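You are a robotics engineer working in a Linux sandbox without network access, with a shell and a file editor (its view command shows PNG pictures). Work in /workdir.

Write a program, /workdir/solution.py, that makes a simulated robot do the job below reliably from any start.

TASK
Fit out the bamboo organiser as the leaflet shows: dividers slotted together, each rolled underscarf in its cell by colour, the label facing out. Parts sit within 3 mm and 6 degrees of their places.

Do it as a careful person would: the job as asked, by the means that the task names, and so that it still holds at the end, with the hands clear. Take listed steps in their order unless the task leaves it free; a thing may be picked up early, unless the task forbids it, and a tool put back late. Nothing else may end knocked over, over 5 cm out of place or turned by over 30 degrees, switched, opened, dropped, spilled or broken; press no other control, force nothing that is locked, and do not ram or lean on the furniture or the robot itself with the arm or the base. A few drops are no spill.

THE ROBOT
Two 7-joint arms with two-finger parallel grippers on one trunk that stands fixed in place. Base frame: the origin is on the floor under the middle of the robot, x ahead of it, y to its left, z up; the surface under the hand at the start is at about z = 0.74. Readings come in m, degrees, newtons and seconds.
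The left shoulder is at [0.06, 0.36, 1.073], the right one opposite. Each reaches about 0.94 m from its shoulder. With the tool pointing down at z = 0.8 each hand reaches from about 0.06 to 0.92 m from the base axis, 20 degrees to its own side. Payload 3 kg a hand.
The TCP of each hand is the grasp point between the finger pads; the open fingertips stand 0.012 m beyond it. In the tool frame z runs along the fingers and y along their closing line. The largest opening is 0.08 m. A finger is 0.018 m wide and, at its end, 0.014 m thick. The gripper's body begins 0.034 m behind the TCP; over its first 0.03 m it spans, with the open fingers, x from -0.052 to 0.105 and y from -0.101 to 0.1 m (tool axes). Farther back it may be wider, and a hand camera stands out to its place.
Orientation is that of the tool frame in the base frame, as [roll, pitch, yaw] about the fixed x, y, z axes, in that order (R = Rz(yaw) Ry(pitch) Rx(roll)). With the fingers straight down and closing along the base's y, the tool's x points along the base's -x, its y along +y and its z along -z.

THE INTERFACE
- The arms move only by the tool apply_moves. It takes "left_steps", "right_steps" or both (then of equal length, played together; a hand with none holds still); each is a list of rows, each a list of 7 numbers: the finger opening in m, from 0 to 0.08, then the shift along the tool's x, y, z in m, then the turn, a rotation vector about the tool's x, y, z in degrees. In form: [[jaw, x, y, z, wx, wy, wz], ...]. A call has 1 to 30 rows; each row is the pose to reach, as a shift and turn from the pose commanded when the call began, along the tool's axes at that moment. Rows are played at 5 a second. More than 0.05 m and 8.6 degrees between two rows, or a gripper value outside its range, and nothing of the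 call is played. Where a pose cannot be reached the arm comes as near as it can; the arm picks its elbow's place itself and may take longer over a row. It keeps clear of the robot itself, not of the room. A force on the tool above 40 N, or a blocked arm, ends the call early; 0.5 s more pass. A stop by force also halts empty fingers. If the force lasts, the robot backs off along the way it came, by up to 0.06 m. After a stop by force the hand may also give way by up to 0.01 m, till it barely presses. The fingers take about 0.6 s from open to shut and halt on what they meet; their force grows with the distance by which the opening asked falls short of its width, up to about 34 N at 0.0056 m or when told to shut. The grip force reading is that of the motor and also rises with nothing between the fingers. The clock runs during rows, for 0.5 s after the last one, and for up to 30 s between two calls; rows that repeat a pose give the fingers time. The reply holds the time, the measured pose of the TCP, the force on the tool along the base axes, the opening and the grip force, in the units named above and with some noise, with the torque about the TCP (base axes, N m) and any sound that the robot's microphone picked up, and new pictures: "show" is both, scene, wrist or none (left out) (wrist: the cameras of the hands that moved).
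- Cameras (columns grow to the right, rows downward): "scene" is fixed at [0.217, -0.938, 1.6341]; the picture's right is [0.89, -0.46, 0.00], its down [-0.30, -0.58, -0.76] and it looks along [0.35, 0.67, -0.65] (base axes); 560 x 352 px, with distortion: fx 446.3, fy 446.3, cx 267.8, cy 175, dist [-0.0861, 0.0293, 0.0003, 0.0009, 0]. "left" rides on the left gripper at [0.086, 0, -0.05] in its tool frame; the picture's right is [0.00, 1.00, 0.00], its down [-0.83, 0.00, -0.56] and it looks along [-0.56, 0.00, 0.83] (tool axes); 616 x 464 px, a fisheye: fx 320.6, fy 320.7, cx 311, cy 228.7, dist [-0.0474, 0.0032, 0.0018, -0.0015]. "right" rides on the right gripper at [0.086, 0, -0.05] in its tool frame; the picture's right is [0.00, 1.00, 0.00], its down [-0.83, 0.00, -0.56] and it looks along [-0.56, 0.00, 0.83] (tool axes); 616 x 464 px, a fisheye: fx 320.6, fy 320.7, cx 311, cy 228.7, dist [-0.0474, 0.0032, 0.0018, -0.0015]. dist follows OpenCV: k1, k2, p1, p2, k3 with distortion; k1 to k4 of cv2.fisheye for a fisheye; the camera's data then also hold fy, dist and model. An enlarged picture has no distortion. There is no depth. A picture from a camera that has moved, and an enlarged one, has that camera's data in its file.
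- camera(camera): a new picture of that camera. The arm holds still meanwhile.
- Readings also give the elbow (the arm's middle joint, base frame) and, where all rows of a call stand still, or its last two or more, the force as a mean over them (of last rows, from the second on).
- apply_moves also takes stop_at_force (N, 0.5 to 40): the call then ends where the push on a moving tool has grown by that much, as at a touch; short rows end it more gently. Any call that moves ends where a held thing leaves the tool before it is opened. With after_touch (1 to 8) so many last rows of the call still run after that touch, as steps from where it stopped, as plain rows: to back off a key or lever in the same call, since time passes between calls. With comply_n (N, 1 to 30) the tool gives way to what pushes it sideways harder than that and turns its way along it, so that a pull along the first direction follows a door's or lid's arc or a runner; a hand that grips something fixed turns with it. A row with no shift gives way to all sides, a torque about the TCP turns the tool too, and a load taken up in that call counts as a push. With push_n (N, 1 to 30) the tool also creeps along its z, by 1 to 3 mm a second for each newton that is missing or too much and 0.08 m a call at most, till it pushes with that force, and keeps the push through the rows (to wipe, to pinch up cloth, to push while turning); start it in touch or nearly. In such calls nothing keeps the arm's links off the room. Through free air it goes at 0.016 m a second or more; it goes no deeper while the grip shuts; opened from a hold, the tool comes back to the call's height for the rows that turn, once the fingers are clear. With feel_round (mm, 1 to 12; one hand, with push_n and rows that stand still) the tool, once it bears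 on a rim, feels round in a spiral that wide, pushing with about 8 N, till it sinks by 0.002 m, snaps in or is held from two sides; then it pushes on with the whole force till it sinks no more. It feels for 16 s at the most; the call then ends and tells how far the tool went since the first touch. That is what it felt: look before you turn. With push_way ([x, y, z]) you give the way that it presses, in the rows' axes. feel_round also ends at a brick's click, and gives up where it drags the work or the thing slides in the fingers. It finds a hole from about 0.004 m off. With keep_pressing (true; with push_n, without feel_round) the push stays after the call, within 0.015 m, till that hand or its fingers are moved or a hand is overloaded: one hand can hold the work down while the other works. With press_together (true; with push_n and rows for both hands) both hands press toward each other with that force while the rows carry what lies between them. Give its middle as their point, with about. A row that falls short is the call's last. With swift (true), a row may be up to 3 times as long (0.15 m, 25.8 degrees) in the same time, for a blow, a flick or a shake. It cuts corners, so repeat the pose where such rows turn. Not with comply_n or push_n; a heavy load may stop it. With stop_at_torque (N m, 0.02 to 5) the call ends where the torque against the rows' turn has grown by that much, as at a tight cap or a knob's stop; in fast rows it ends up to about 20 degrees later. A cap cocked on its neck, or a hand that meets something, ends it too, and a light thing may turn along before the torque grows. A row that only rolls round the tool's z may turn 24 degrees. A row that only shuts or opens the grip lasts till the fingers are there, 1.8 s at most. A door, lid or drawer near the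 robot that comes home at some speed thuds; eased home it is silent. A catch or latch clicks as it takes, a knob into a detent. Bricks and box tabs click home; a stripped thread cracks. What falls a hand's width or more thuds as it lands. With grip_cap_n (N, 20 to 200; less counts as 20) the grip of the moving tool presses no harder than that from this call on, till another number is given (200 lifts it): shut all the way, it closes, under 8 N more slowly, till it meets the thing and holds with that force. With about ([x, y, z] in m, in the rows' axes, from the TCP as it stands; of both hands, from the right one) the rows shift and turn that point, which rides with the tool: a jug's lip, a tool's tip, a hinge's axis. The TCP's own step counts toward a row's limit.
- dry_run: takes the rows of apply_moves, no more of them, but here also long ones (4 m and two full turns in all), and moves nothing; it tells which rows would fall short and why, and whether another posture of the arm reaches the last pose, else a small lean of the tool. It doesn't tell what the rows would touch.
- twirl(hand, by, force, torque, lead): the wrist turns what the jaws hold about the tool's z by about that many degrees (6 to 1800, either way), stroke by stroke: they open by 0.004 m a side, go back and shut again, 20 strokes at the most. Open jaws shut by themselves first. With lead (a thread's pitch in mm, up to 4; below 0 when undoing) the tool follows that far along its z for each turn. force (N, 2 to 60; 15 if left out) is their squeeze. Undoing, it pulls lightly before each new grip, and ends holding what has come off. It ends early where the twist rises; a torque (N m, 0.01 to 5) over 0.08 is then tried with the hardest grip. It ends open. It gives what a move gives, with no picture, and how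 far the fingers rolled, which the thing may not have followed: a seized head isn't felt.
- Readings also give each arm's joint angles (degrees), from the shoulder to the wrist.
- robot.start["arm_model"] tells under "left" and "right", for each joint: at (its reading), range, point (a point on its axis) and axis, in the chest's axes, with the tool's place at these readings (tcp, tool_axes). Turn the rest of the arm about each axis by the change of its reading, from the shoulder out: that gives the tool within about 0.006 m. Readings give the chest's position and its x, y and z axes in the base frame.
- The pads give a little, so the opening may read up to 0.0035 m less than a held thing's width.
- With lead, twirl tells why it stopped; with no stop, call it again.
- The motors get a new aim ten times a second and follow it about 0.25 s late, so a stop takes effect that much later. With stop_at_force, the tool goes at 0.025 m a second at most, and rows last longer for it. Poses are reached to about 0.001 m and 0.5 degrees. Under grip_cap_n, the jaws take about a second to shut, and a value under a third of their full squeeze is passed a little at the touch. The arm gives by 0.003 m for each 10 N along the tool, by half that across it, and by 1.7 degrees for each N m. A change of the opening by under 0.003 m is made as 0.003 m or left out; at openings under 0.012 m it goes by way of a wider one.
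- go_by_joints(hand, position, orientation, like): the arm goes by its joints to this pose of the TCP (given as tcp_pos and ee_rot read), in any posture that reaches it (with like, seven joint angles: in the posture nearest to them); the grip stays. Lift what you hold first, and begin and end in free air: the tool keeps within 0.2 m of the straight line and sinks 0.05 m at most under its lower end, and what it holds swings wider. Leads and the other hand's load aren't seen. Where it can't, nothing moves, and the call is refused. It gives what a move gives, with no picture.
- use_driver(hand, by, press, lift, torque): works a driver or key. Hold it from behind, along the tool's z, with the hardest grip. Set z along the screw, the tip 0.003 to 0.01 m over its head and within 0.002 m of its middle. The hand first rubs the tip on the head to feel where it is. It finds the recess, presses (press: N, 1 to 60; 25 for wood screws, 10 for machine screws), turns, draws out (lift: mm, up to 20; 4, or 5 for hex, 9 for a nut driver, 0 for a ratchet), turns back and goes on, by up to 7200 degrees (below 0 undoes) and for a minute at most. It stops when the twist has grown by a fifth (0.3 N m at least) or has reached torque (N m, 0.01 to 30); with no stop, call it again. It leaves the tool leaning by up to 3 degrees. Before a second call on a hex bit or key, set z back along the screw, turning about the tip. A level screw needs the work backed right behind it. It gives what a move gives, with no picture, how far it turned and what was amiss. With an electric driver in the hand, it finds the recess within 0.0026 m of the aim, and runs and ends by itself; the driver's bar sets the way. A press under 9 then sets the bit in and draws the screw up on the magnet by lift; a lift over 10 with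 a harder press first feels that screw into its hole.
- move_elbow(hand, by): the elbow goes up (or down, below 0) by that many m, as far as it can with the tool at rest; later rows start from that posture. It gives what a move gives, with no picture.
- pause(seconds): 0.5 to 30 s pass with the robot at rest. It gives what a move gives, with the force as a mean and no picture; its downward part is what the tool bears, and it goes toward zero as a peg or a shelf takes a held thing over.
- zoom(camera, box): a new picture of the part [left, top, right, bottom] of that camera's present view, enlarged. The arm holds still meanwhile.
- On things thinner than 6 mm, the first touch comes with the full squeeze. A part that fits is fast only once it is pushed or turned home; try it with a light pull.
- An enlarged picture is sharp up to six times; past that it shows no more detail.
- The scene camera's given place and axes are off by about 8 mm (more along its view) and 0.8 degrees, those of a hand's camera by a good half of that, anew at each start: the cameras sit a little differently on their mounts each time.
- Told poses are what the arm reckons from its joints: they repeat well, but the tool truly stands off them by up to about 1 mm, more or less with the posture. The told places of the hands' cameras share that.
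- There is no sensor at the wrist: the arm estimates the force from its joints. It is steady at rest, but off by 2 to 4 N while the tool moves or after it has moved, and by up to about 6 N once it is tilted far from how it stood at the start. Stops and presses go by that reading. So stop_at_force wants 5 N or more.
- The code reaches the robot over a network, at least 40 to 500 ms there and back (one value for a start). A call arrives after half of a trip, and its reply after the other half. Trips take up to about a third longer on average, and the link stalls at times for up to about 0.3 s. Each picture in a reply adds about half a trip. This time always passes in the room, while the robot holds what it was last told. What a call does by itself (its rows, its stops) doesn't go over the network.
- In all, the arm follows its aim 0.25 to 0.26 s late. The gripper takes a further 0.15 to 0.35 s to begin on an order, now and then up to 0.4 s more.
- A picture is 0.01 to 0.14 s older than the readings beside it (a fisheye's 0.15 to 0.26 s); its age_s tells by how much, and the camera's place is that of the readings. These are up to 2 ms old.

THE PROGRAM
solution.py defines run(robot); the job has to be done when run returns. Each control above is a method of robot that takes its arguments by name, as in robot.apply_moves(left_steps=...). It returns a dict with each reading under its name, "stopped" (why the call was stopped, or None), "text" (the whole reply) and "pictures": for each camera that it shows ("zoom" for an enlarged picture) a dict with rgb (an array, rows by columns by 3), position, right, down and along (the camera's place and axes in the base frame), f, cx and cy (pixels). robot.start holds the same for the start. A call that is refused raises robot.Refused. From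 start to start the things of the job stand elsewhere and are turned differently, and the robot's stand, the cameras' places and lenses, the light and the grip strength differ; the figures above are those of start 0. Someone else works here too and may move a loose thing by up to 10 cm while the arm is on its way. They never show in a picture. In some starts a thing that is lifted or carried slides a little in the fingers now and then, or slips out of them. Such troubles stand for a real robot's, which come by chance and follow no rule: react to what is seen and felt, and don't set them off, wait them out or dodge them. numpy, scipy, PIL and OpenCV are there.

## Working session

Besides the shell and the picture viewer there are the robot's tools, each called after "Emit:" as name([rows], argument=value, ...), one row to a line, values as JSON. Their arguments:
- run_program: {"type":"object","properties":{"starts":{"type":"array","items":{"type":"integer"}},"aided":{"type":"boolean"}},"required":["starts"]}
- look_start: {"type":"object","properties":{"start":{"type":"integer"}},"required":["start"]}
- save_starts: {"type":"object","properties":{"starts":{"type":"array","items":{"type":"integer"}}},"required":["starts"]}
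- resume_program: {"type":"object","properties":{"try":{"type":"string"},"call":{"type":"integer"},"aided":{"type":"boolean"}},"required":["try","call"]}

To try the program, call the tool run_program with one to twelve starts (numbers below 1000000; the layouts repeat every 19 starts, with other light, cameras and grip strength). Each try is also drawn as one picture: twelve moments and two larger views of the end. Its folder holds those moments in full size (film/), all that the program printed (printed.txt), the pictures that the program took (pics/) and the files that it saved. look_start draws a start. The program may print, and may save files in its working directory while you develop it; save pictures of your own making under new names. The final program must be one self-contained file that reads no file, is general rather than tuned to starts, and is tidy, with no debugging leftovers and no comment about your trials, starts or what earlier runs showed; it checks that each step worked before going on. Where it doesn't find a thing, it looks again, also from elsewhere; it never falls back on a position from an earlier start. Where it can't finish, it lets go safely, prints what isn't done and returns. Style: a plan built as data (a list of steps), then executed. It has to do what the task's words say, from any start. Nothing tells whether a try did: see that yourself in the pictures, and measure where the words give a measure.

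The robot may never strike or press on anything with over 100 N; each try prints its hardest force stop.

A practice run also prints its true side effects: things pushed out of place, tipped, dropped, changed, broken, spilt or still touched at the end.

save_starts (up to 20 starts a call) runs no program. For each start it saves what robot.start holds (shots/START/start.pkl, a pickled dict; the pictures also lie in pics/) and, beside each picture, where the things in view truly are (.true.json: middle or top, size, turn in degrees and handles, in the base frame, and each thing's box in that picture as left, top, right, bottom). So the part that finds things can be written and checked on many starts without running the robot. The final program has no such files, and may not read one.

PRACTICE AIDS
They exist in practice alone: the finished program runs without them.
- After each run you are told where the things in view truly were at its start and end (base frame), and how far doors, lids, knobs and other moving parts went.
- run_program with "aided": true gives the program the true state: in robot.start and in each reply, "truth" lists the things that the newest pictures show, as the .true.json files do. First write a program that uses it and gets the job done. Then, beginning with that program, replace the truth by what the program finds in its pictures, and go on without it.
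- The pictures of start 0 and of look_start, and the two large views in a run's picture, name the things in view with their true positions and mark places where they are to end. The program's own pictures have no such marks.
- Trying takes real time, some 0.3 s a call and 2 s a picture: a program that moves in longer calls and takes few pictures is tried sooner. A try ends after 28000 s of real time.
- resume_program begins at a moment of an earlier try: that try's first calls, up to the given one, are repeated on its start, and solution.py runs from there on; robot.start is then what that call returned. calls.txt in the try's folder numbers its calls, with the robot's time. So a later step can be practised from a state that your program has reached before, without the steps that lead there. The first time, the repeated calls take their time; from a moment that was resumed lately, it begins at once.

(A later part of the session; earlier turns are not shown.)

```bash
cd /workdir; cat src/c_arm.py src/d_vis.py
```

```text
# ---------------------------------------------------------------- the arms

TOOL_TO_HAND = np.diag([-1.0, 1.0, -1.0])
CAMERA_IN_HAND = np.array([-86.0, 0.0, 50.0])
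WIDEST = 80.0


def hand_solid(jaw, with_camera=True):
    fingers = [(-wide, wide, side * jaw / 2, side * (jaw / 2 + thick), low, high) for side in (-1, 1)
               for wide, thick, low, high in ((9, 14, -12, 6), (10, 20, 6, 15), (11, 27, 15, 34))]
    rest = [(25, 52, -20, 20, 36, 75), (-105, -25, -18, 18, 36, 92), (-30, 30, -90, 90, 110, 160), (-56, 56, -56, 56, 110, 300)]
    return Solid.blocks(*fingers, (-27, 27, -102, 102, 34, 110), *(rest if with_camera else []))


class Link:
    """The robot's controls, keeping the newest readings."""

    def __init__(self, robot):
        self.robot, self.readings = robot, robot.start

    def call(self, control, **arguments):
        try:
            reply = getattr(self.robot, control)(**arguments)
        except self.robot.Refused as refusal:
            raise Setback(f"{control} was refused: {refusal}") from refusal
        if "left_tcp_pos" in reply:
            self.readings = reply
        return reply


class Arm:
    def __init__(self, link, side):
        self.link, self.side = link, side
        self.jaw = WIDEST
        self.held = None
        self.mount, self.tint = np.zeros(6), np.zeros(3)
        self.elbow_limit = 400.0
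        start = link.robot.start
        model, axes = start["arm_model"][side], np.array(start["chest axes"])
        chest = np.array(start["chest position"])
        self.joints_then, self.limits = np.array(model["at"]), np.array(model["range"])
        self.pivots = (np.array(model["point"]) @ axes + chest) * 1000
        self.axes = unit(np.array(model["axis"]) @ axes)
        self.tcp_then = (np.array(model["tcp"]) @ axes + chest) * 1000
        self.hand_then = (np.array(model["tool_axes"]) @ axes).T @ TOOL_TO_HAND
        self.sense = np.sign(self.axes[0, 2])
        self.rest = frame(440, self.pivots[0, 1], 1180)

    def reading(self, name):
        return np.array(self.link.readings[f"{self.side}_{name}"])

    @property
    def pose(self):
        pose = frame(*self.reading("tcp_pos") * 1000)
        pose[:3, :3] = Rotation.from_euler("xyz", self.reading("ee_rot"), degrees=True).as_matrix() @ TOOL_TO_HAND
        return pose

    @property
    def width(self):
        return float(self.reading("width")) * 1000

    def bearing(self, points):
        return np.degrees(np.arctan2(points[..., 1] - self.pivots[0, 1], points[..., 0] - self.pivots[0, 0]))

    def numbers(self, poses):
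        """As numbers(), with the yaw that lies within the travel of the last joint."""
        values = numbers(poses)
        middle = self.bearing(values) - self.sense * self.limits[6].mean()
        values[..., 3] = middle + wrap(values[..., 3] - middle)
        return values

    def forward(self, joints):
        turn, shift = np.tile(np.eye(3), (len(joints), 1, 1)), np.zeros((len(joints), 3))
        pivots, axes = [], []
        for pivot, axis, angle in zip(self.pivots, self.axes, np.radians(joints - self.joints_then).T):
            pivots.append(turn @ pivot + shift)
            axes.append(turn @ axis)
            turn = turn @ Rotation.from_rotvec(angle[:, None] * axis).as_matrix()
            shift = pivots[-1] - turn @ pivot
        return turn @ self.tcp_then + shift, turn @ self.hand_then, np.stack(pivots, 1), np.stack(axes, 1)

    def solve(self, poses, joints, free, rounds):
        """Joints for the poses by least motion of the free ones, and the room that they have left."""
        joints = joints.copy()
        for _ in range(rounds):
            tcp, hand, pivots, axes = self.forward(joints)
            twist = Rotation.from_matrix(poses[:, :3, :3] @ np.swapaxes(hand, 1, 2)).as_rotvec()
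            error = np.c_[poses[:, :3, 3] - tcp, 300 * twist]
            slopes = np.concatenate([np.cross(axes, tcp[:, None] - pivots), 300 * axes], 2)[:, free]
            step = (slopes @ np.linalg.solve(np.swapaxes(slopes, 1, 2) @ slopes + 30 * np.eye(6), error[..., None]))[..., 0]
            joints[:, free] += np.degrees(step / np.maximum(1, abs(step).max(1, keepdims=True) / 0.35))
        room = np.minimum(joints - self.limits[:, 0], self.limits[:, 1] - joints)
        room[:, 3] = np.minimum(room[:, 3] + 5, joints[:, 3] - 30)
        fine = (norm(error, axis=1) < 3) & (pivots[:, 3, 1] < self.elbow_limit)
        return joints, np.where(fine, room.min(1), -1.0)

    def posture(self, poses):
        """The joints that reach each pose with the elbow up, and their room in degrees."""
        values = self.numbers(poses)
        joints = np.tile([0.0, 25, 0, 115, 0, 40, 0], (len(poses), 1))
        joints[:, 0] = self.sense * self.bearing(values)
        joints[:, 6] = joints[:, 0] - self.sense * values[:, 3]
        return self.solve(poses, joints, [0, 1, 3, 4, 5, 6], 14)

    def rows_in_hand(self, path):
        """How many poses of the path the arm follows before its drifting elbow has to be set up again."""
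        joints = self.reading("joint angles")[None]
        for count, pose in enumerate(path):
            joints, room = self.solve(pose[None], joints, list(range(7)), 4)
            if room[0] < 3 or abs(joints[0, 2]) > 35:
                return count
        return len(path)

    def set_elbow_up(self, pose):
        angles = Rotation.from_matrix(pose[:3, :3] @ TOOL_TO_HAND).as_euler("xyz", degrees=True)
        self.link.call("go_by_joints", hand=self.side, position=(pose[:3, 3] / 1000).tolist(),
                       orientation=angles.tolist(), like=self.posture(pose[None])[0][0].tolist())

    def path(self, stops, stride, turn):
        """Poses from the present one through the stops, at most a stride and a turn apart."""
        values = self.numbers(np.array([self.pose, *stops]))
        legs = []
        for a, b in zip(values, values[1:]):
            count = max(norm((b - a)[:3]) / stride, abs(b - a)[3:].sum() / turn, 1)
            legs.append(np.linspace(a, b, int(np.ceil(count)) + 1)[1:])
        return frame(*np.vstack(legs).T)

    def play(self, path, guard=None):
        """One call of rows. True if the guard force ended it."""
        steps = inv(self.pose) @ path
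        turns = Rotation.from_matrix(steps[:, :3, :3]).as_rotvec(degrees=True) @ TOOL_TO_HAND
        rows = np.c_[np.full(len(path), self.jaw / 1000), steps[:, :3, 3] @ TOOL_TO_HAND / 1000, turns]
        stopped = self.link.call("apply_moves", **{f"{self.side}_steps": rows.tolist()},
                                 **({"stop_at_force": guard} if guard else {}))["stopped"]
        if stopped and "left the tool" in stopped:
            self.lose_hold()
        self.check_hold()
        if stopped and not (guard and "force" in stopped):
            raise Setback(stopped)
        if not stopped and norm(self.pose[:3, 3] - path[-1, :3, 3]) > 8:
            raise Setback(f"the {self.side} hand fell short of its aim")
        return bool(stopped)

    def check_hold(self):
        if self.held and self.width < self.held.width / 2:
            self.lose_hold()

    def lose_hold(self):
        lost, self.held = self.held, None
        lost.part.pose, lost.part.sure = self.pose @ lost.pose, False
        raise Setback(f"the {lost.part.name} is no longer between the fingers")

    def move(self, *stops, stride=20.0, turn=5.0, guard=None):
        """Go straight through the stops. True if the guard force ended the move."""
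        path = self.path(stops, stride, turn)
        return any(self.play(path[first:first + 30], guard) for first in range(0, len(path), 30))

    def sweep(self, *stops):
        """A long move through free air, which keeps the elbow from swinging out."""
        path = self.path(stops, *((25.0, 6.0) if self.held else (42.0, 7.8)))
        while len(path):
            count = self.rows_in_hand(path[:30])
            if not count or count < len(path[:30]) and abs(self.reading("joint angles")[2]) > 6:
                self.set_elbow_up(self.pose if count else path[0])
                count = self.rows_in_hand(path[:30])
            if not count:
                raise Setback(f"the {self.side} arm has no room to go on")
            self.play(path[:count])
            path = path[count:]

    def stay(self, jaw=None, **options):
        self.jaw = self.jaw if jaw is None else jaw
        reply = self.link.call("apply_moves", **{f"{self.side}_steps": [[self.jaw / 1000, 0, 0, 0, 0, 0, 0]]}, **options)
        self.check_hold()
        return reply

    def look(self):
        return View(self.stay(show="wrist")["pictures"][self.side], self)


# ---------------------------------------------------------------- seeing

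class Outline:
    """Sample points on a shape's edges, each with its direction and the normals of the two faces there.

    A crease shows when either face is turned to the eye, any other edge only as a contour.
    """

    def __init__(self, edges, spacing=4.0):
        self.edges, rows = edges, []
        for a, b, first, second, crease in edges:
            a, b = np.array(a, float), np.array(b, float)
            count = max(1, round(norm(b - a) / spacing)) if norm(b - a) > 4.5 or spacing > 3 else 3
            for share in (np.arange(count) + 0.5) / count:
                rows.append([a + share * (b - a), unit(b - a), first, second, [crease] * 3])
        rows = np.array(rows, float)
        self.points, self.ways, self.normals, self.crease = rows[:, 0], rows[:, 1], rows[:, 2:4], rows[:, 4, 0] > 0

    def shown(self, eye):
        first, second = ((normals * (eye - self.points)).sum(-1) > 0 for normals in np.swapaxes(self.normals, 0, 1))
        return np.where(self.crease, first | second, first != second)


def block_edges(spans, crease=False):
    edges, axes = [], np.eye(3)
    for k, i, j in product(range(3), (0, 1), (0, 1)):
        u, v = (k + 1) % 3, (k + 2) % 3
        corner = axes[u] * spans[2 * u + i] + axes[v] * spans[2 * v + j]
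        edges.append((corner + axes[k] * spans[2 * k], corner + axes[k] * spans[2 * k + 1],
                      axes[u] * (2 * i - 1), axes[v] * (2 * j - 1), crease))
    return edges


def drawn_edges(corners, normal):
    return [(a, b, normal, normal, True) for a, b in zip(corners, corners[1:])]


def moved_edges(edges, pose):
    return [(*transform(pose, [a, b]), pose[:3, :3] @ first, pose[:3, :3] @ second, crease)
            for a, b, first, second, crease in edges]


def rectangle_edges(half_x, half_y, z):
    return drawn_edges([(i * half_x, j * half_y, z) for i, j in ((1, 1), (-1, 1), (-1, -1), (1, -1), (1, 1))], UP)


def ring(radius, z, sides=40):
    turn = np.linspace(0, 2 * np.pi, sides + 1)
    return np.c_[radius * np.cos(turn), radius * np.sin(turn), np.full(sides + 1, z)]


def cylinder_edges(radius, height, bevel, sides, crease):
    """The sides and both shoulders of a cylinder with bevelled ends; the upper one may be a crease."""
    corners, shoulder = ring(1, 0, sides), UP * (height / 2 - bevel)
    facets, edges = unit(corners[1:] + corners[:-1]), []
    for a, b, out, following in zip(corners * radius, corners[1:] * radius, facets, np.roll(facets, -1, 0)):
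        edges += [(a + shoulder, b + shoulder, out, unit(out + UP), crease), (a - shoulder, b - shoulder, out, unit(out - UP), False),
                  (b - shoulder, b + shoulder, out, following, False)]
    return edges


class View:
    """A hand camera's picture with the pose that it was taken from."""

    def __init__(self, picture, arm):
        self.arm, self.hand = arm, arm.pose
        u, _, v = np.linalg.svd(np.array([picture["right"], picture["down"], picture["along"]]).T)
        self.told = frame(*transform(self.hand, CAMERA_IN_HAND))
        self.told[:3, :3] = u @ v
        self.focal = np.array([picture["f"], picture.get("fy", picture["f"])])
        self.centre = np.array([picture["cx"], picture["cy"]])
        self.lens = np.r_[np.asarray(picture["dist"])[::-1], 1.0]
        self.log = np.log(cv2.GaussianBlur(picture["rgb"].astype(np.float32), (0, 0), 0.7) + 8)
        self.width = arm.width
        self.masked = None

    @property
    def camera(self):
        return self.told @ frame(*self.arm.mount)

    def pixels(self, points):
        """Where points given in the camera's frame appear."""
        across = np.maximum(norm(points[..., :2], axis=-1), 1e-9)
        angle = np.minimum(np.arctan2(across, points[..., 2]), 1.3)
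        return points[..., :2] * (angle * np.polyval(self.lens, angle ** 2) / across)[..., None] * self.focal + self.centre

    def project(self, points):
        return self.pixels(transform(inv(self.camera), points))

    def rays(self, pixels):
        flat = (pixels - self.centre) / self.focal
        angle = radius = norm(flat, axis=-1, keepdims=True).clip(1e-9, 1.15)
        for _ in range(6):
            angle = radius / np.polyval(self.lens, angle ** 2)
        return np.concatenate([unit(flat) * np.sin(angle), np.cos(angle)], -1) @ self.camera[:3, :3].T

    def grid(self):
        """The middles of the picture's blocks of four by four pixels."""
        return np.mgrid[1.5:self.log.shape[1]:4, 1.5:self.log.shape[0]:4].T

    def clear(self, pixels):
        """Which pixels lie within the lens's circle and beside the hand itself."""
        if self.masked is None or not np.array_equal(self.masked[0], self.arm.mount):
            grid, eye = self.grid(), self.camera[:3, 3]
            hand = hand_solid(self.width, with_camera=False).at(self.hand)
            free = ~hand.hides(eye + 200 * self.rays(grid.reshape(-1, 2)), eye, 1.0).reshape(grid.shape[:2])
            free &= norm(grid - self.centre, axis=-1) < 300
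            free = cv2.erode(free.astype(np.uint8), np.ones((3, 3)), borderValue=0)
            self.masked = self.arm.mount.copy(), free > 0
        free = self.masked[1]
        return free[(pixels[..., 1] // 4).astype(int).clip(0, free.shape[0] - 1),
                    (pixels[..., 0] // 4).astype(int).clip(0, free.shape[1] - 1)]

    def sees(self, points, solids=()):
        seen = self.clear(self.project(points))
        near = ~seen & (norm(points - self.hand[:3, 3], axis=1) < 45)
        if near.any():
            seen[near] = ~hand_solid(self.width, False).at(self.hand).hides(points[near], self.camera[:3, 3], -0.6)
        for solid in solids:
            if seen.any():
                seen[seen] = ~solid.hides(points[seen], self.camera[:3, 3], 0.7)
        return seen

    def sample(self, pixels):
        """The picture's logarithm at these pixels."""
        flat = pixels.reshape(-1, 2).astype(np.float32)
        rows = np.pad(flat, ((0, -len(flat) % 1024 + 1024), (0, 0))).reshape(-1, 1024, 2)
        values = cv2.remap(self.log, rows, None, cv2.INTER_LINEAR, borderMode=cv2.BORDER_REPLICATE)
        return values.reshape(-1, 3)[:len(flat)].reshape(pixels.shape[:-1] + (3,))

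    def profiles(self, pixels, normals, reach):
        """The strength of edges that lie across each normal, at every half pixel out to the reach."""
        offsets = np.arange(-2 * reach, 2 * reach + 1)[:, None, None] / 2
        along = np.arange(-2.0, 3.0)[:, None] * (normals[:, ::-1] * [-1, 1])[:, None, None]
        strips = np.exp(self.sample(pixels[:, None, None] + offsets * normals[:, None, None] + along)).mean(2)
        return 2 * norm(gaussian_filter1d(strips, 1.0, axis=1, order=1) / gaussian_filter1d(strips, 10.0, axis=1), axis=2)


def views_by(arm, views):
    return [view for view in views if view.arm is arm]


def saturate(strength):
    return strength / (strength + 0.07)


def edge_field(picture):
    """Each pixel's edge as a complex number: its strength, at twice its angle from the rows toward the columns."""
    slope = cv2.Sobel(picture, cv2.CV_32F, 1, 0) + 1j * cv2.Sobel(picture, cv2.CV_32F, 0, 1)
    doubled = -(slope ** 2).sum(-1) / 16
    return np.exp(1j * np.angle(doubled)) * saturate(np.sqrt(abs(doubled))) ** 2


def smoothed(picture, width):
    return gaussian_filter1d(gaussian_filter1d(picture, width, axis=0), width, axis=1)


@dataclass
class Fit:
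    shift: np.ndarray
    support: float
    count: int
    error: np.ndarray


def fit(views, outline, relative, spread, solids=(), search=True):
    """Find the shift for which the outline lies on the edges in the pictures.

    relative(shift, view) is the outline's pose in the view's camera frame, and spread is how far
    each number of the shift may be expected to be off. Support is the share of the edges found.
    """
    spread = np.asarray(spread, float)
    free = np.flatnonzero(spread)
    shift = np.zeros(len(spread))

    def measure(reach=None):
        parts = []
        for view in views:
            pose = relative(shift, view)
            chosen = outline.shown(inv(pose)[:3, 3])
            chosen[chosen] = view.sees(transform(view.camera @ pose, outline.points[chosen]), solids)
            points = outline.points[chosen]
            pixels = view.pixels(transform(pose, points))
            ways = unit(view.pixels(transform(pose, points + 0.2 * outline.ways[chosen])) - pixels)
            normals = ways[:, ::-1] * [-1, 1]
            slopes = [((view.pixels(transform(relative(shift + 0.01 * nudge, view), points)) - pixels) * normals).sum(1)
                      for nudge in np.diag(spread)[free]]
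            parts.append((view, pixels, normals, 100 * np.transpose(slopes)))
        slopes = np.vstack([part[3] for part in parts])
        if len(slopes) < 6:
            return slopes, None
        reach = reach or int(np.clip(2.5 * np.percentile(norm(slopes, axis=1), 97), 4, 45))
        return slopes, np.vstack([view.profiles(pixels, normals, reach) for view, pixels, normals, _ in parts])

    for width in (1.0, 0.25) if search else ():
        slopes, profiles = measure(None if width == 1 else 8)
        if profiles is not None:
            shift[free] += best_shift(saturate(profiles), slopes * width) * width * spread[free]
    for _ in range(3):
        slopes, profiles = measure(4)
        if profiles is None:
            return Fit(shift, 0.0, 0, spread)
        offsets, strengths = nearest_peaks(profiles)
        step, prior = np.zeros(len(free)), shift[free] / spread[free]
        for scale in (1.0, 0.6, 0.4, 0.4):
            weights = saturate(strengths) ** 2 / (1 + ((offsets - slopes @ step) / scale) ** 2) ** 2
            information = slopes.T @ (weights[:, None] * slopes) + np.eye(len(free))
            step = np.linalg.solve(information, slopes.T @ (weights * offsets) - prior)
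        shift[free] += step * spread[free]
    found = (abs(offsets - slopes @ step) < 0.9) * np.clip(strengths / 0.06 - 0.3, 0, 1)
    error = spread.copy()
    error[free] *= np.sqrt(np.diag(inv(information)))
    return Fit(shift, float(found.mean()), len(found), error)


def best_shift(profiles, slopes):
    """Search ever more narrowly for the shift that puts the most edge strength under the samples."""
    random = np.random.default_rng(0)
    keep = random.permutation(len(slopes))[:400]
    profiles, slopes = profiles[keep], slopes[keep]
    middle, size = profiles.shape[1] // 2, slopes.shape[1]
    weights = norm(slopes, axis=1) / norm(slopes, axis=1).sum()
    typical = weights @ norm(slopes, axis=1)
    trials = np.vstack([np.zeros(size), 1.2 * random.standard_normal((2500, size))])
    for width in (0.3, 0.15, 0.08, 0.04, 0.02):
        smooth = gaussian_filter1d(profiles, max(0.5, width * typical), axis=1)
        smooth -= gaussian_filter1d(profiles, 6 + 2 * width * typical, axis=1)
        smooth[:, [0, -1]] = 0
        columns = np.rint(middle + 2 * trials @ slopes.T).astype(int).clip(0, 2 * middle)
        scores = smooth[np.arange(len(slopes)), columns] @ weights * (1 - 0.01 * (trials ** 2).sum(1))
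        best = trials[np.argsort(-scores)[:40]]
        trials = np.vstack([best, np.repeat(best, 30, 0) + 0.7 * width * random.standard_normal((1200, size))])
    return best[0]


def nearest_peaks(profiles):
    """For each profile, the offset in pixels and the strength of the edge that lies nearest its middle."""
    offsets = (np.arange(profiles.shape[1]) - profiles.shape[1] // 2)[1:-1] / 2
    left, here, right = profiles[:, :-2], profiles[:, 1:-1], profiles[:, 2:]
    peaks = here * ((here > left) & (here >= right))
    rows, best = np.arange(len(here)), np.argmax(saturate(peaks) * np.exp(-offsets ** 2 / 5), 1)
    fine = (left - right)[rows, best] / np.minimum((left + right - 2 * here)[rows, best], -1e-9)
    return offsets[best] + fine.clip(-1, 1) / 4, peaks[rows, best]


def locate(views, outline, pose, spread, solids=(), search=True, about=None):
    """Fit an outline's pose near a guess. The spread is for x, y, z, yaw, pitch and roll of the frame
    given as about; by default that has the base's axes and lies at the guess."""
    about = frame(*pose[:3, 3]) if about is None else about
    rest = inv(about) @ pose
    result = fit(views, outline, lambda shift, view: inv(view.camera) @ about @ frame(*shift) @ rest, spread, solids, search)
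    return about @ frame(*result.shift) @ rest, result


def colour_at(view, points, solids=()):
    """The typical colour at these points as logarithms, or None where most of them are hidden."""
    seen = view.sees(points, solids)
    return np.median(view.sample(view.project(points[seen])), 0) - view.arm.tint if seen.mean() > 0.5 else None


def colour_distance(a, b):
    """How unlike two colours are; brightness counts for less than hue."""
    brighter = (a - b).mean(-1, keepdims=True)
    return norm(a - b - 0.86 * brighter, axis=-1)


class Level:
    """The pictures laid onto a level plane, where the edges that lie at its height agree."""

    STEP = 2.0

    def __init__(self, views, height, area):
        self.height, self.corner = height, np.array([area[0], area[2]], float)
        grid = np.moveaxis(np.mgrid[area[0]:area[1]:self.STEP, area[2]:area[3]:self.STEP], 0, -1)
        self.points = np.dstack([grid, np.full(grid.shape[:2], height)])
        edges, weight = 0, 0.5
        for view in views:
            pixels = view.project(self.points)
            steep = unit(view.camera[:3, 3] - self.points)[..., 2]
            seen = view.clear(pixels) * np.clip(4 * steep - 1.4, 0, 1)
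            edges, weight = edges + seen * edge_field(view.sample(pixels)), weight + seen
        self.edges = smoothed(edges / weight, 0.7)

    def find(self, outline, yaws, count=1, apart=30.0):
        """The best places for an outline's level edges at this height, as (score, x, y, yaw)."""
        top = abs(outline.points[:, 2] - outline.points[:, 2].max()) < 3
        top &= abs(outline.ways[:, 2]) < 0.1
        border = int(norm(outline.points[top, :2], axis=1).max() / self.STEP)
        shape = [cv2.getOptimalDFTSize(n + border) for n in self.edges.shape]
        spectrum = fft2(self.edges.astype(np.complex64), shape)
        scores = []
        for yaw in yaws:
            turn = frame(yaw=yaw)
            cells = np.rint(transform(turn, outline.points[top])[:, :2] / self.STEP).astype(int)
            ways = transform(turn, outline.ways[top])
            stencil = np.zeros(shape, np.complex64)
            np.add.at(stencil, tuple((cells % shape).T), (ways[:, 1] + 1j * ways[:, 0]) ** 2 / top.sum())
            scores.append(ifft2(spectrum * np.conj(fft2(stencil))).real[:self.edges.shape[0], :self.edges.shape[1]])
        best, turn = np.max(scores, 0), np.argmax(scores, 0)
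        peaks = np.argwhere((best == maximum_filter(best, int(2 * apart / self.STEP) + 1)) & (best > 0.02))
        return sorted(((float(best[i, j]), *self.points[i, j, :2], yaws[turn[i, j]]) for i, j in peaks), reverse=True)[:count]
```

```bash
cd /workdir; cat src/e_things.py src/f_search.py
```

```text
# ---------------------------------------------------------------- the things

TABLE = 740.0
RIM = 50.0
HOLDER = 36.0


@dataclass
class Grip:
    """The hand's pose in a part's frame, the width between the pads, how awkward it is, how much deeper
    the fingertips feel for what the part lies on, and how far the shutting fingers turn a leaning plate."""
    pose: np.ndarray
    width: float
    cost: float = 0.0
    deeper: float = 0.0
    askew: float = 0.0

    @property
    def rank(self):
        """Whether the hand comes from the part's top (1), its side (0) or its bottom (-1)."""
        return int(self.pose[2, 2] / 0.8)


@dataclass(eq=False)
class Kind:
    """A shape. That of a part also has a coarse sketch, marks that show its colour, the turns that leave it
    unchanged, its grips, and its play once it is in its place."""
    solid: Solid
    outline: Outline
    sketch: Outline = None
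    marks: np.ndarray = None
    turns: np.ndarray = None
    grips: list = None
    play: tuple = None

    def underside(self, pose):
        solid = self.solid.at(pose)
        return (solid.centres[:, 2] - solid.halves @ abs(solid.directions[:, 2])).min()


@dataclass(eq=False)
class Thing:
    name: str
    kind: Kind
    colour: tuple = None
    home: "Thing" = None
    pose: np.ndarray = None
    sure: bool = False

    @property
    def solid(self):
        return self.kind.solid.at(self.pose)


@dataclass
class Hold:
    """A part with its pose in the hand's frame. Where that is in doubt, the part is better taken anew."""
    part: Thing
    pose: np.ndarray
    width: float
    doubtful: bool = False

    @property
    def grip(self):
        return Grip(inv(self.pose), self.width)


def plate_sketch(half_length, half_height, slots=()):
    corners = [(i * half_length, 0, j * half_height) for i, j in ((1, 1), (-1, 1), (-1, -1), (1, -1), (1, 1))]
    lines = [*zip(corners, corners[1:]), *(((x, 0, 0), (x, 0, z)) for x, z in slots)]
    return Outline([(a, b, (0, 1, 0), (0, -1, 0), True) for a, b in lines], 9.0)


def divider_kind(length, strips, slots):
    """A divider has a dark strip along its top. It is taken by its faces, by a corner where it leans on
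    something, and by its edges where it lies flat."""
    half = length / 2
    edges = [edge for edge in block_edges((-half, half, -2, 2, -15, 18)) if edge[0][0] == edge[1][0] and edge[0][2] < 0]
    edges += [edge for edge in block_edges((5 - half, half - 5, -2, 2, -20, 18)) if edge[0][0] != edge[1][0] and edge[0][2] < 0]
    for start, end in strips:
        edges += block_edges((start, end, -2.07, 2.07, 18, 20))
    marks = np.array([(x * half, 0, z) for z in (19, 9, -12) for x in (-0.9, -0.6, -0.15, 0.15, 0.6, 0.9)])
    grips = [Grip(frame(78 - half + aside, 0, 15, 0, pitch), 4, abs(pitch) / 5 + aside / 10)
             for aside in (0, 55) for pitch in (0, -10, -20, 10)]
    grips += [Grip(frame(78 - half + aside, 0, 22), 4, 8 + aside / 10) for aside in (0, 55)]
    places = [*product((7 - half, 78 - half, half - 7), (-25, 0)), (7 - half, 25)]
    grips += [Grip(frame(roll=flip) @ frame(x, 0, 13, 0, pitch, askew) @ frame(z=5), 4, 12 + abs(askew) / 4, askew=askew)
              for flip, (x, pitch), askew in product((0, 180), places, (-22, 0, 22))]
    grips += [Grip(frame(x, 12.5 * side, roll=-90 * side), 40, 5, 7) for x in (-60, -15, 15, 60) for side in (-1, 1)]
    return Kind(Solid.blocks((-half, half, -2, 2, -20, 20)), Outline(edges, 3.0), plate_sketch(half, 20, slots), marks,
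                frames(0, 0, 0, (0, 180), 0, 0), grips, (0.4, 0.7, 4, 0.4, 3, 0))


LONG = divider_kind(187, [(-93.2, -36.3), (-27.7, 27.7), (36.3, 93.2)], [(-32, 20), (32, 20)])
SHORT = divider_kind(160, [(-79.7, 79.7)], [(-27.5, -20), (27.5, -20)])
LABEL = Kind(Solid.blocks((-30, 30, -0.75, 0.75, -23, 23)), Outline(block_edges((-30, 30, -0.75, 0.75, -23, 23), True), 2.0),
             plate_sketch(30, 23), np.array(list(product((-24, -8, 8, 24), [0], (-17, 17)))), frames(0, 0, 0, 0, 0, 0),
             [Grip(frame(yaw=yaw) @ frame(29.5, 0, 24), 1.5) for yaw in (0, 180)], (1.5, 1, 4, 1, 5, 3))
ROLL = Kind(Solid.cylinder(22.5, 68), Outline(cylinder_edges(23.1, 68, 5.1, 40, True)),
            Outline(cylinder_edges(23.5, 68, 3, 12, False), 14.0), np.array(list(product((-9, 9), (-9, 9), (-22, 22)))),
            frames(0, 0, 0, range(0, 360, 10), 0, (0, 180)),
            [*(Grip(frame(0, 0, 27, 0, pitch), 45, abs(pitch) / 10) for pitch in (0, -15, -30, 10, 20, 30)),
             *(Grip(frame(0, 0, 27, 0, pitch), 45, 5) for pitch in (-90, -75, -62, -45, 45, 62, 75, 90)),
             Grip(frame(pitch=90), 45), Grip(frame(roll=90), 68, 3)], (3, 3, 0, 0, 0, 0))
BOX = Kind(Solid.blocks((-102, 102, -88.5, 88.5, 0, 8), (-102, 102, -88.5, -80.5, 0, 50), (-102, 102, 80.5, 88.5, 0, 50),
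                        (-102, -94, -88.5, 88.5, 0, 50), (94, 102, -88.5, 88.5, 0, 50), (-35, 35, -94, -88, 9, 36)),
           Outline(rectangle_edges(102, 88.5, 50) + rectangle_edges(94, 80.5, 50)))

RACK_SLOTS = {"first long divider": (LONG, frame(0, 76, 25)), "second long divider": (LONG, frame(0, 38, 25)),
              "first short divider": (SHORT, frame(0, 0, 25)), "second short divider": (SHORT, frame(0, -38, 25)),
              "label": (LABEL, frame(0, -76, 28))}
RACK = Kind(Solid.blocks((-25, 25, -92, 92, 0, 5), (-25, 25, -92, -78, 0, 17), (-25, 25, 79, 92, 0, 17),
                         *((-25, 25, y + 3, y + 35, 0, 17) for y in (-76, -38, 0, 38))),
            Outline(rectangle_edges(25, 92, 17)))

SHEET_LEAN = frame(pitch=-26.8)
SHEET = Kind(Solid(transform(SHEET_LEAN, [[0, 0, 150]]) + [90, 0, 0], np.array([[100.0, 216, 155]]),
                   np.array([[1, 0, 0], [0, 1, 0], SHEET_LEAN[:3, 2]])),
             Outline(moved_edges(drawn_edges([(0, 210, 297), (0, 210, 0), (0, -210, 0), (0, -210, 297)], [-1, 0, 0]),
                                 SHEET_LEAN), 6.0))

COLOURS = {"white": (0.49, 0.61, 0.56), "tan": (0.40, 0.39, 0.18), "brown": (-0.21, -0.33, -0.48),
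           "pink": (0.42, 0.30, 0.31), "red": (0.18, -0.38, -0.36), "purple": (-0.13, -0.22, 0.13),
           "green": (-0.32, 0.04, -0.24), "blue": (-0.36, -0.07, 0.23), "black": (-0.47, -0.34, -0.34)}
STRIP, BAMBOO, GREY, CARD = (-0.95, -1.0, -1.1), (0.15, 0.06, -0.29), (0.18, 0.24, 0.21), (0.3, 0.35, 0.25)
PLATE_COLOURS = {LONG: [STRIP] * 6 + [BAMBOO] * 12, SHORT: [STRIP] * 6 + [GREY] * 12, LABEL: CARD}
ROLL_RIM = Outline(drawn_edges(ring(22, 0), UP))
ROLL_END = np.array([(x, y, 33.0) for x, y in product(range(-15, 16, 3), repeat=2) if x * x + y * y < 260])

LEAFLET = {"second long divider": frame(0, 27.5, 28), "first long divider": frame(0, -27.5, 28),
           "second short divider": frame(32, 0, 28, 90), "first short divider": frame(-32, 0, 28, 90),
           **{f"{colour} roll": frame(x, y, 42)
              for y, row in ((55, ("green", "blue", "black")), (0, ("pink", "red", "purple")), (-55, ("white", "tan", "brown")))
              for x, colour in zip((-64, 0, 64), row)},
           "label": frame(0, -90.3, 35)}


def line(length):
    return Outline(drawn_edges([(0, -length / 2, 0), (0, length / 2, 0)], UP))


# ---------------------------------------------------------------- looking for a strayed part

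def one_per_cell(places, costs):
    """The index of the cheapest place in each cell of a unit grid, the cheapest first."""
    order = np.argsort(costs)
    return order[np.sort(np.unique(np.rint(places[order]), axis=0, return_index=True)[1])]


class Sighting:
    """A view with its edges, and with how far each line of sight goes before it meets something known."""

    def __init__(self, view, solids):
        self.view, self.eye = view, view.camera[:3, 3]
        grid = view.grid()
        depth = np.min([solid.entry(self.eye, view.rays(grid.reshape(-1, 2)), 1.5) for solid in solids], 0)
        self.depth = depth.reshape(grid.shape[:2]) * np.where(view.clear(grid), 1, -1)
        self.edges = smoothed(edge_field(view.log), 2.0)

    def read(self, points):
        """The pixels of the points, whether they are in sight, and the edges there."""
        pixels = self.view.project(points)
        columns, rows = np.moveaxis(np.rint(pixels).astype(int).clip(0, np.array(self.edges.shape[::-1]) - 1), -1, 0)
        return pixels, norm(points - self.eye, axis=-1) < self.depth[rows // 4, columns // 4], self.edges[rows, columns]


class Search:
    """Tries very many poses of a part against a few views. It cannot be where the firm solids are, but
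    it may have pushed the loose ones a little aside."""

    TRIALS = 30000

    def __init__(self, part, views, firm, loose):
        self.part, self.kind, self.views, self.firm, self.loose = part, part.kind, views, firm, loose
        self.sightings = [Sighting(view, firm + loose) for view in views]
        self.random = np.random.default_rng(0)

    def unlikeness(self, marks):
        """How far the colours seen at each set of marks are from the part's."""
        total, count = 0.18, 0.7
        for sighting in self.sightings:
            pixels, seen, _ = sighting.read(marks)
            distances = colour_distance(sighting.view.sample(pixels) - sighting.view.arm.tint, self.part.colour)
            total, count = total + seen * np.minimum(distances, 0.5), count + seen
        return (total / count).mean(1)

    def score(self, poses):
        """How well each pose lays the part's sketch on edges and its marks on their colours."""
        sketch, total, count = self.kind.sketch, 0, 0
        points, ways = transform(poses, sketch.points), sketch.ways @ np.swapaxes(poses[:, :3, :3], 1, 2)
        for sighting in self.sightings:
            shown = sketch.shown(transform(inv(poses), sighting.eye[None]))
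            pixels, seen, edges = sighting.read(points[shown])
            way = unit(sighting.view.project(points[shown] + ways[shown]) - pixels) @ [1, -1j]
            owners = np.nonzero(shown)[0]
            total = total + np.bincount(owners, seen * (edges * way ** 2).real, len(poses))
            count = count + np.bincount(owners, 0.5 + 0.5 * seen, len(poses))
        return total / count * np.exp(-self.unlikeness(transform(poses, self.kind.marks)) / 0.2)

    def fitting(self, poses, slack):
        """Which poses rest on something and take up no other thing's room."""
        firm, loose = (self.kind.solid.gaps(poses, solids) for solids in (self.firm, self.loose))
        fits = (firm > -slack) & (np.minimum(firm, loose) < 5 + slack)
        for solid in self.loose:
            fits &= (self.kind.solid.gaps(poses, [solid]) > -slack) | (norm(poses[:, :3, 3] - solid.centres, axis=1) > 12)
        return fits

    def roll_trials(self, points):
        """Poses, mostly standing or lying, round the points that look most like the roll."""
        points, count = points[np.argsort(self.unlikeness(points[:, None]))[:self.TRIALS]], self.TRIALS
        pitch = np.where(self.random.random(count) < 0.6, self.random.choice([0, 90], count), self.random.uniform(0, 90, count))
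        return frame(*points.T, self.random.uniform(0, 360, count), pitch)

    def plate_trials(self, points):
        """Poses with a long edge through points at which the edges of all views agree on one direction."""
        strengths = sum(seen * np.sqrt(abs(edges)) for _, seen, edges in (sighting.read(points) for sighting in self.sightings))
        points, planes = points[np.argsort(-strengths)[:2 * self.TRIALS]], 0
        for sighting in self.sightings:
            pixels, seen, edges = sighting.read(points)
            onward = sighting.view.rays(pixels + np.c_[np.cos(np.angle(edges) / 2), np.sin(np.angle(edges) / 2)])
            normals = unit(np.cross(points - sighting.eye, onward))
            planes = planes + np.sqrt(seen * abs(edges))[:, None, None] * normals[:, :, None] * normals[:, None]
        values, vectors = np.linalg.eigh(planes)
        chosen = np.repeat(one_per_cell(points / 14, 60 * values[:, 0] - values.sum(1))[:self.TRIALS // 50], 50)
        x, y, z = vectors[chosen, :, 0].T
        along, turn, side = self.random.uniform(-1, 1, (3, len(chosen)))
        edge = frame(*points[chosen].T, np.degrees(np.arctan2(y, x)), np.degrees(np.arcsin(z)), 115 * turn)
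        length, _, height = self.kind.solid.halves[0]
        return edge @ frame(along * length, 0, -height, roll=180 * (side > 0.2))

    def find(self, middle):
        """The part's pose, at rest within 170 mm of the middle, or None."""
        round_part = self.kind is ROLL
        points = self.random.uniform([-170, -170, 20 * round_part], [170, 170, 125], (20 * self.TRIALS, 3)) + [*middle, TABLE]
        poses = self.roll_trials(points) if round_part else self.plate_trials(points)
        poses = np.concatenate([poses, frame(z=-np.arange(120.0)) @ self.part.pose])
        spread = np.array([5, 5, 5, 0, 12, 12] if round_part else [14, 2.5, 2.5, 2, 2, 20])
        for size in (1, 1, 0.7, 0.5, 0.3, 0.2):
            scores = np.concatenate([self.score(batch) for batch in np.array_split(poses, 10)])
            order = np.argsort(-scores)[:1500]
            order = order[self.fitting(poses[order], 2 + 8 * size)]
            order = order[one_per_cell(np.c_[poses[order, :3, 3] / (4 + 8 * size), poses[order, :3, 2]], -scores[order])[:60]]
            if not len(order):
                return None
            best = poses[order]
            changes = size * spread * self.random.standard_normal((60 * len(best), 6))
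            poses = np.concatenate([best, np.repeat(best, 60, 0) @ frame(*changes.T)])
        found = []
        for pose, score in zip(best[:12], scores[order]):
            for size in (0.4, 0.16):
                pose, result = locate(self.views, self.kind.outline, pose, size * spread, self.firm[1:] + self.loose, about=pose)
            if result.support > 0.5 and score > 0.1 and self.fitting(pose[None], 3)[0]:
                found.append((result.support * score, pose))
        note("cand", *[(round(float(s), 3), numbers(p).round().tolist()) for s, p in sorted(found, key=lambda f: -f[0])[:1]], scores[order[0]].round(2))
        return max(found, key=lambda pair: pair[0])[1] if found else None
```

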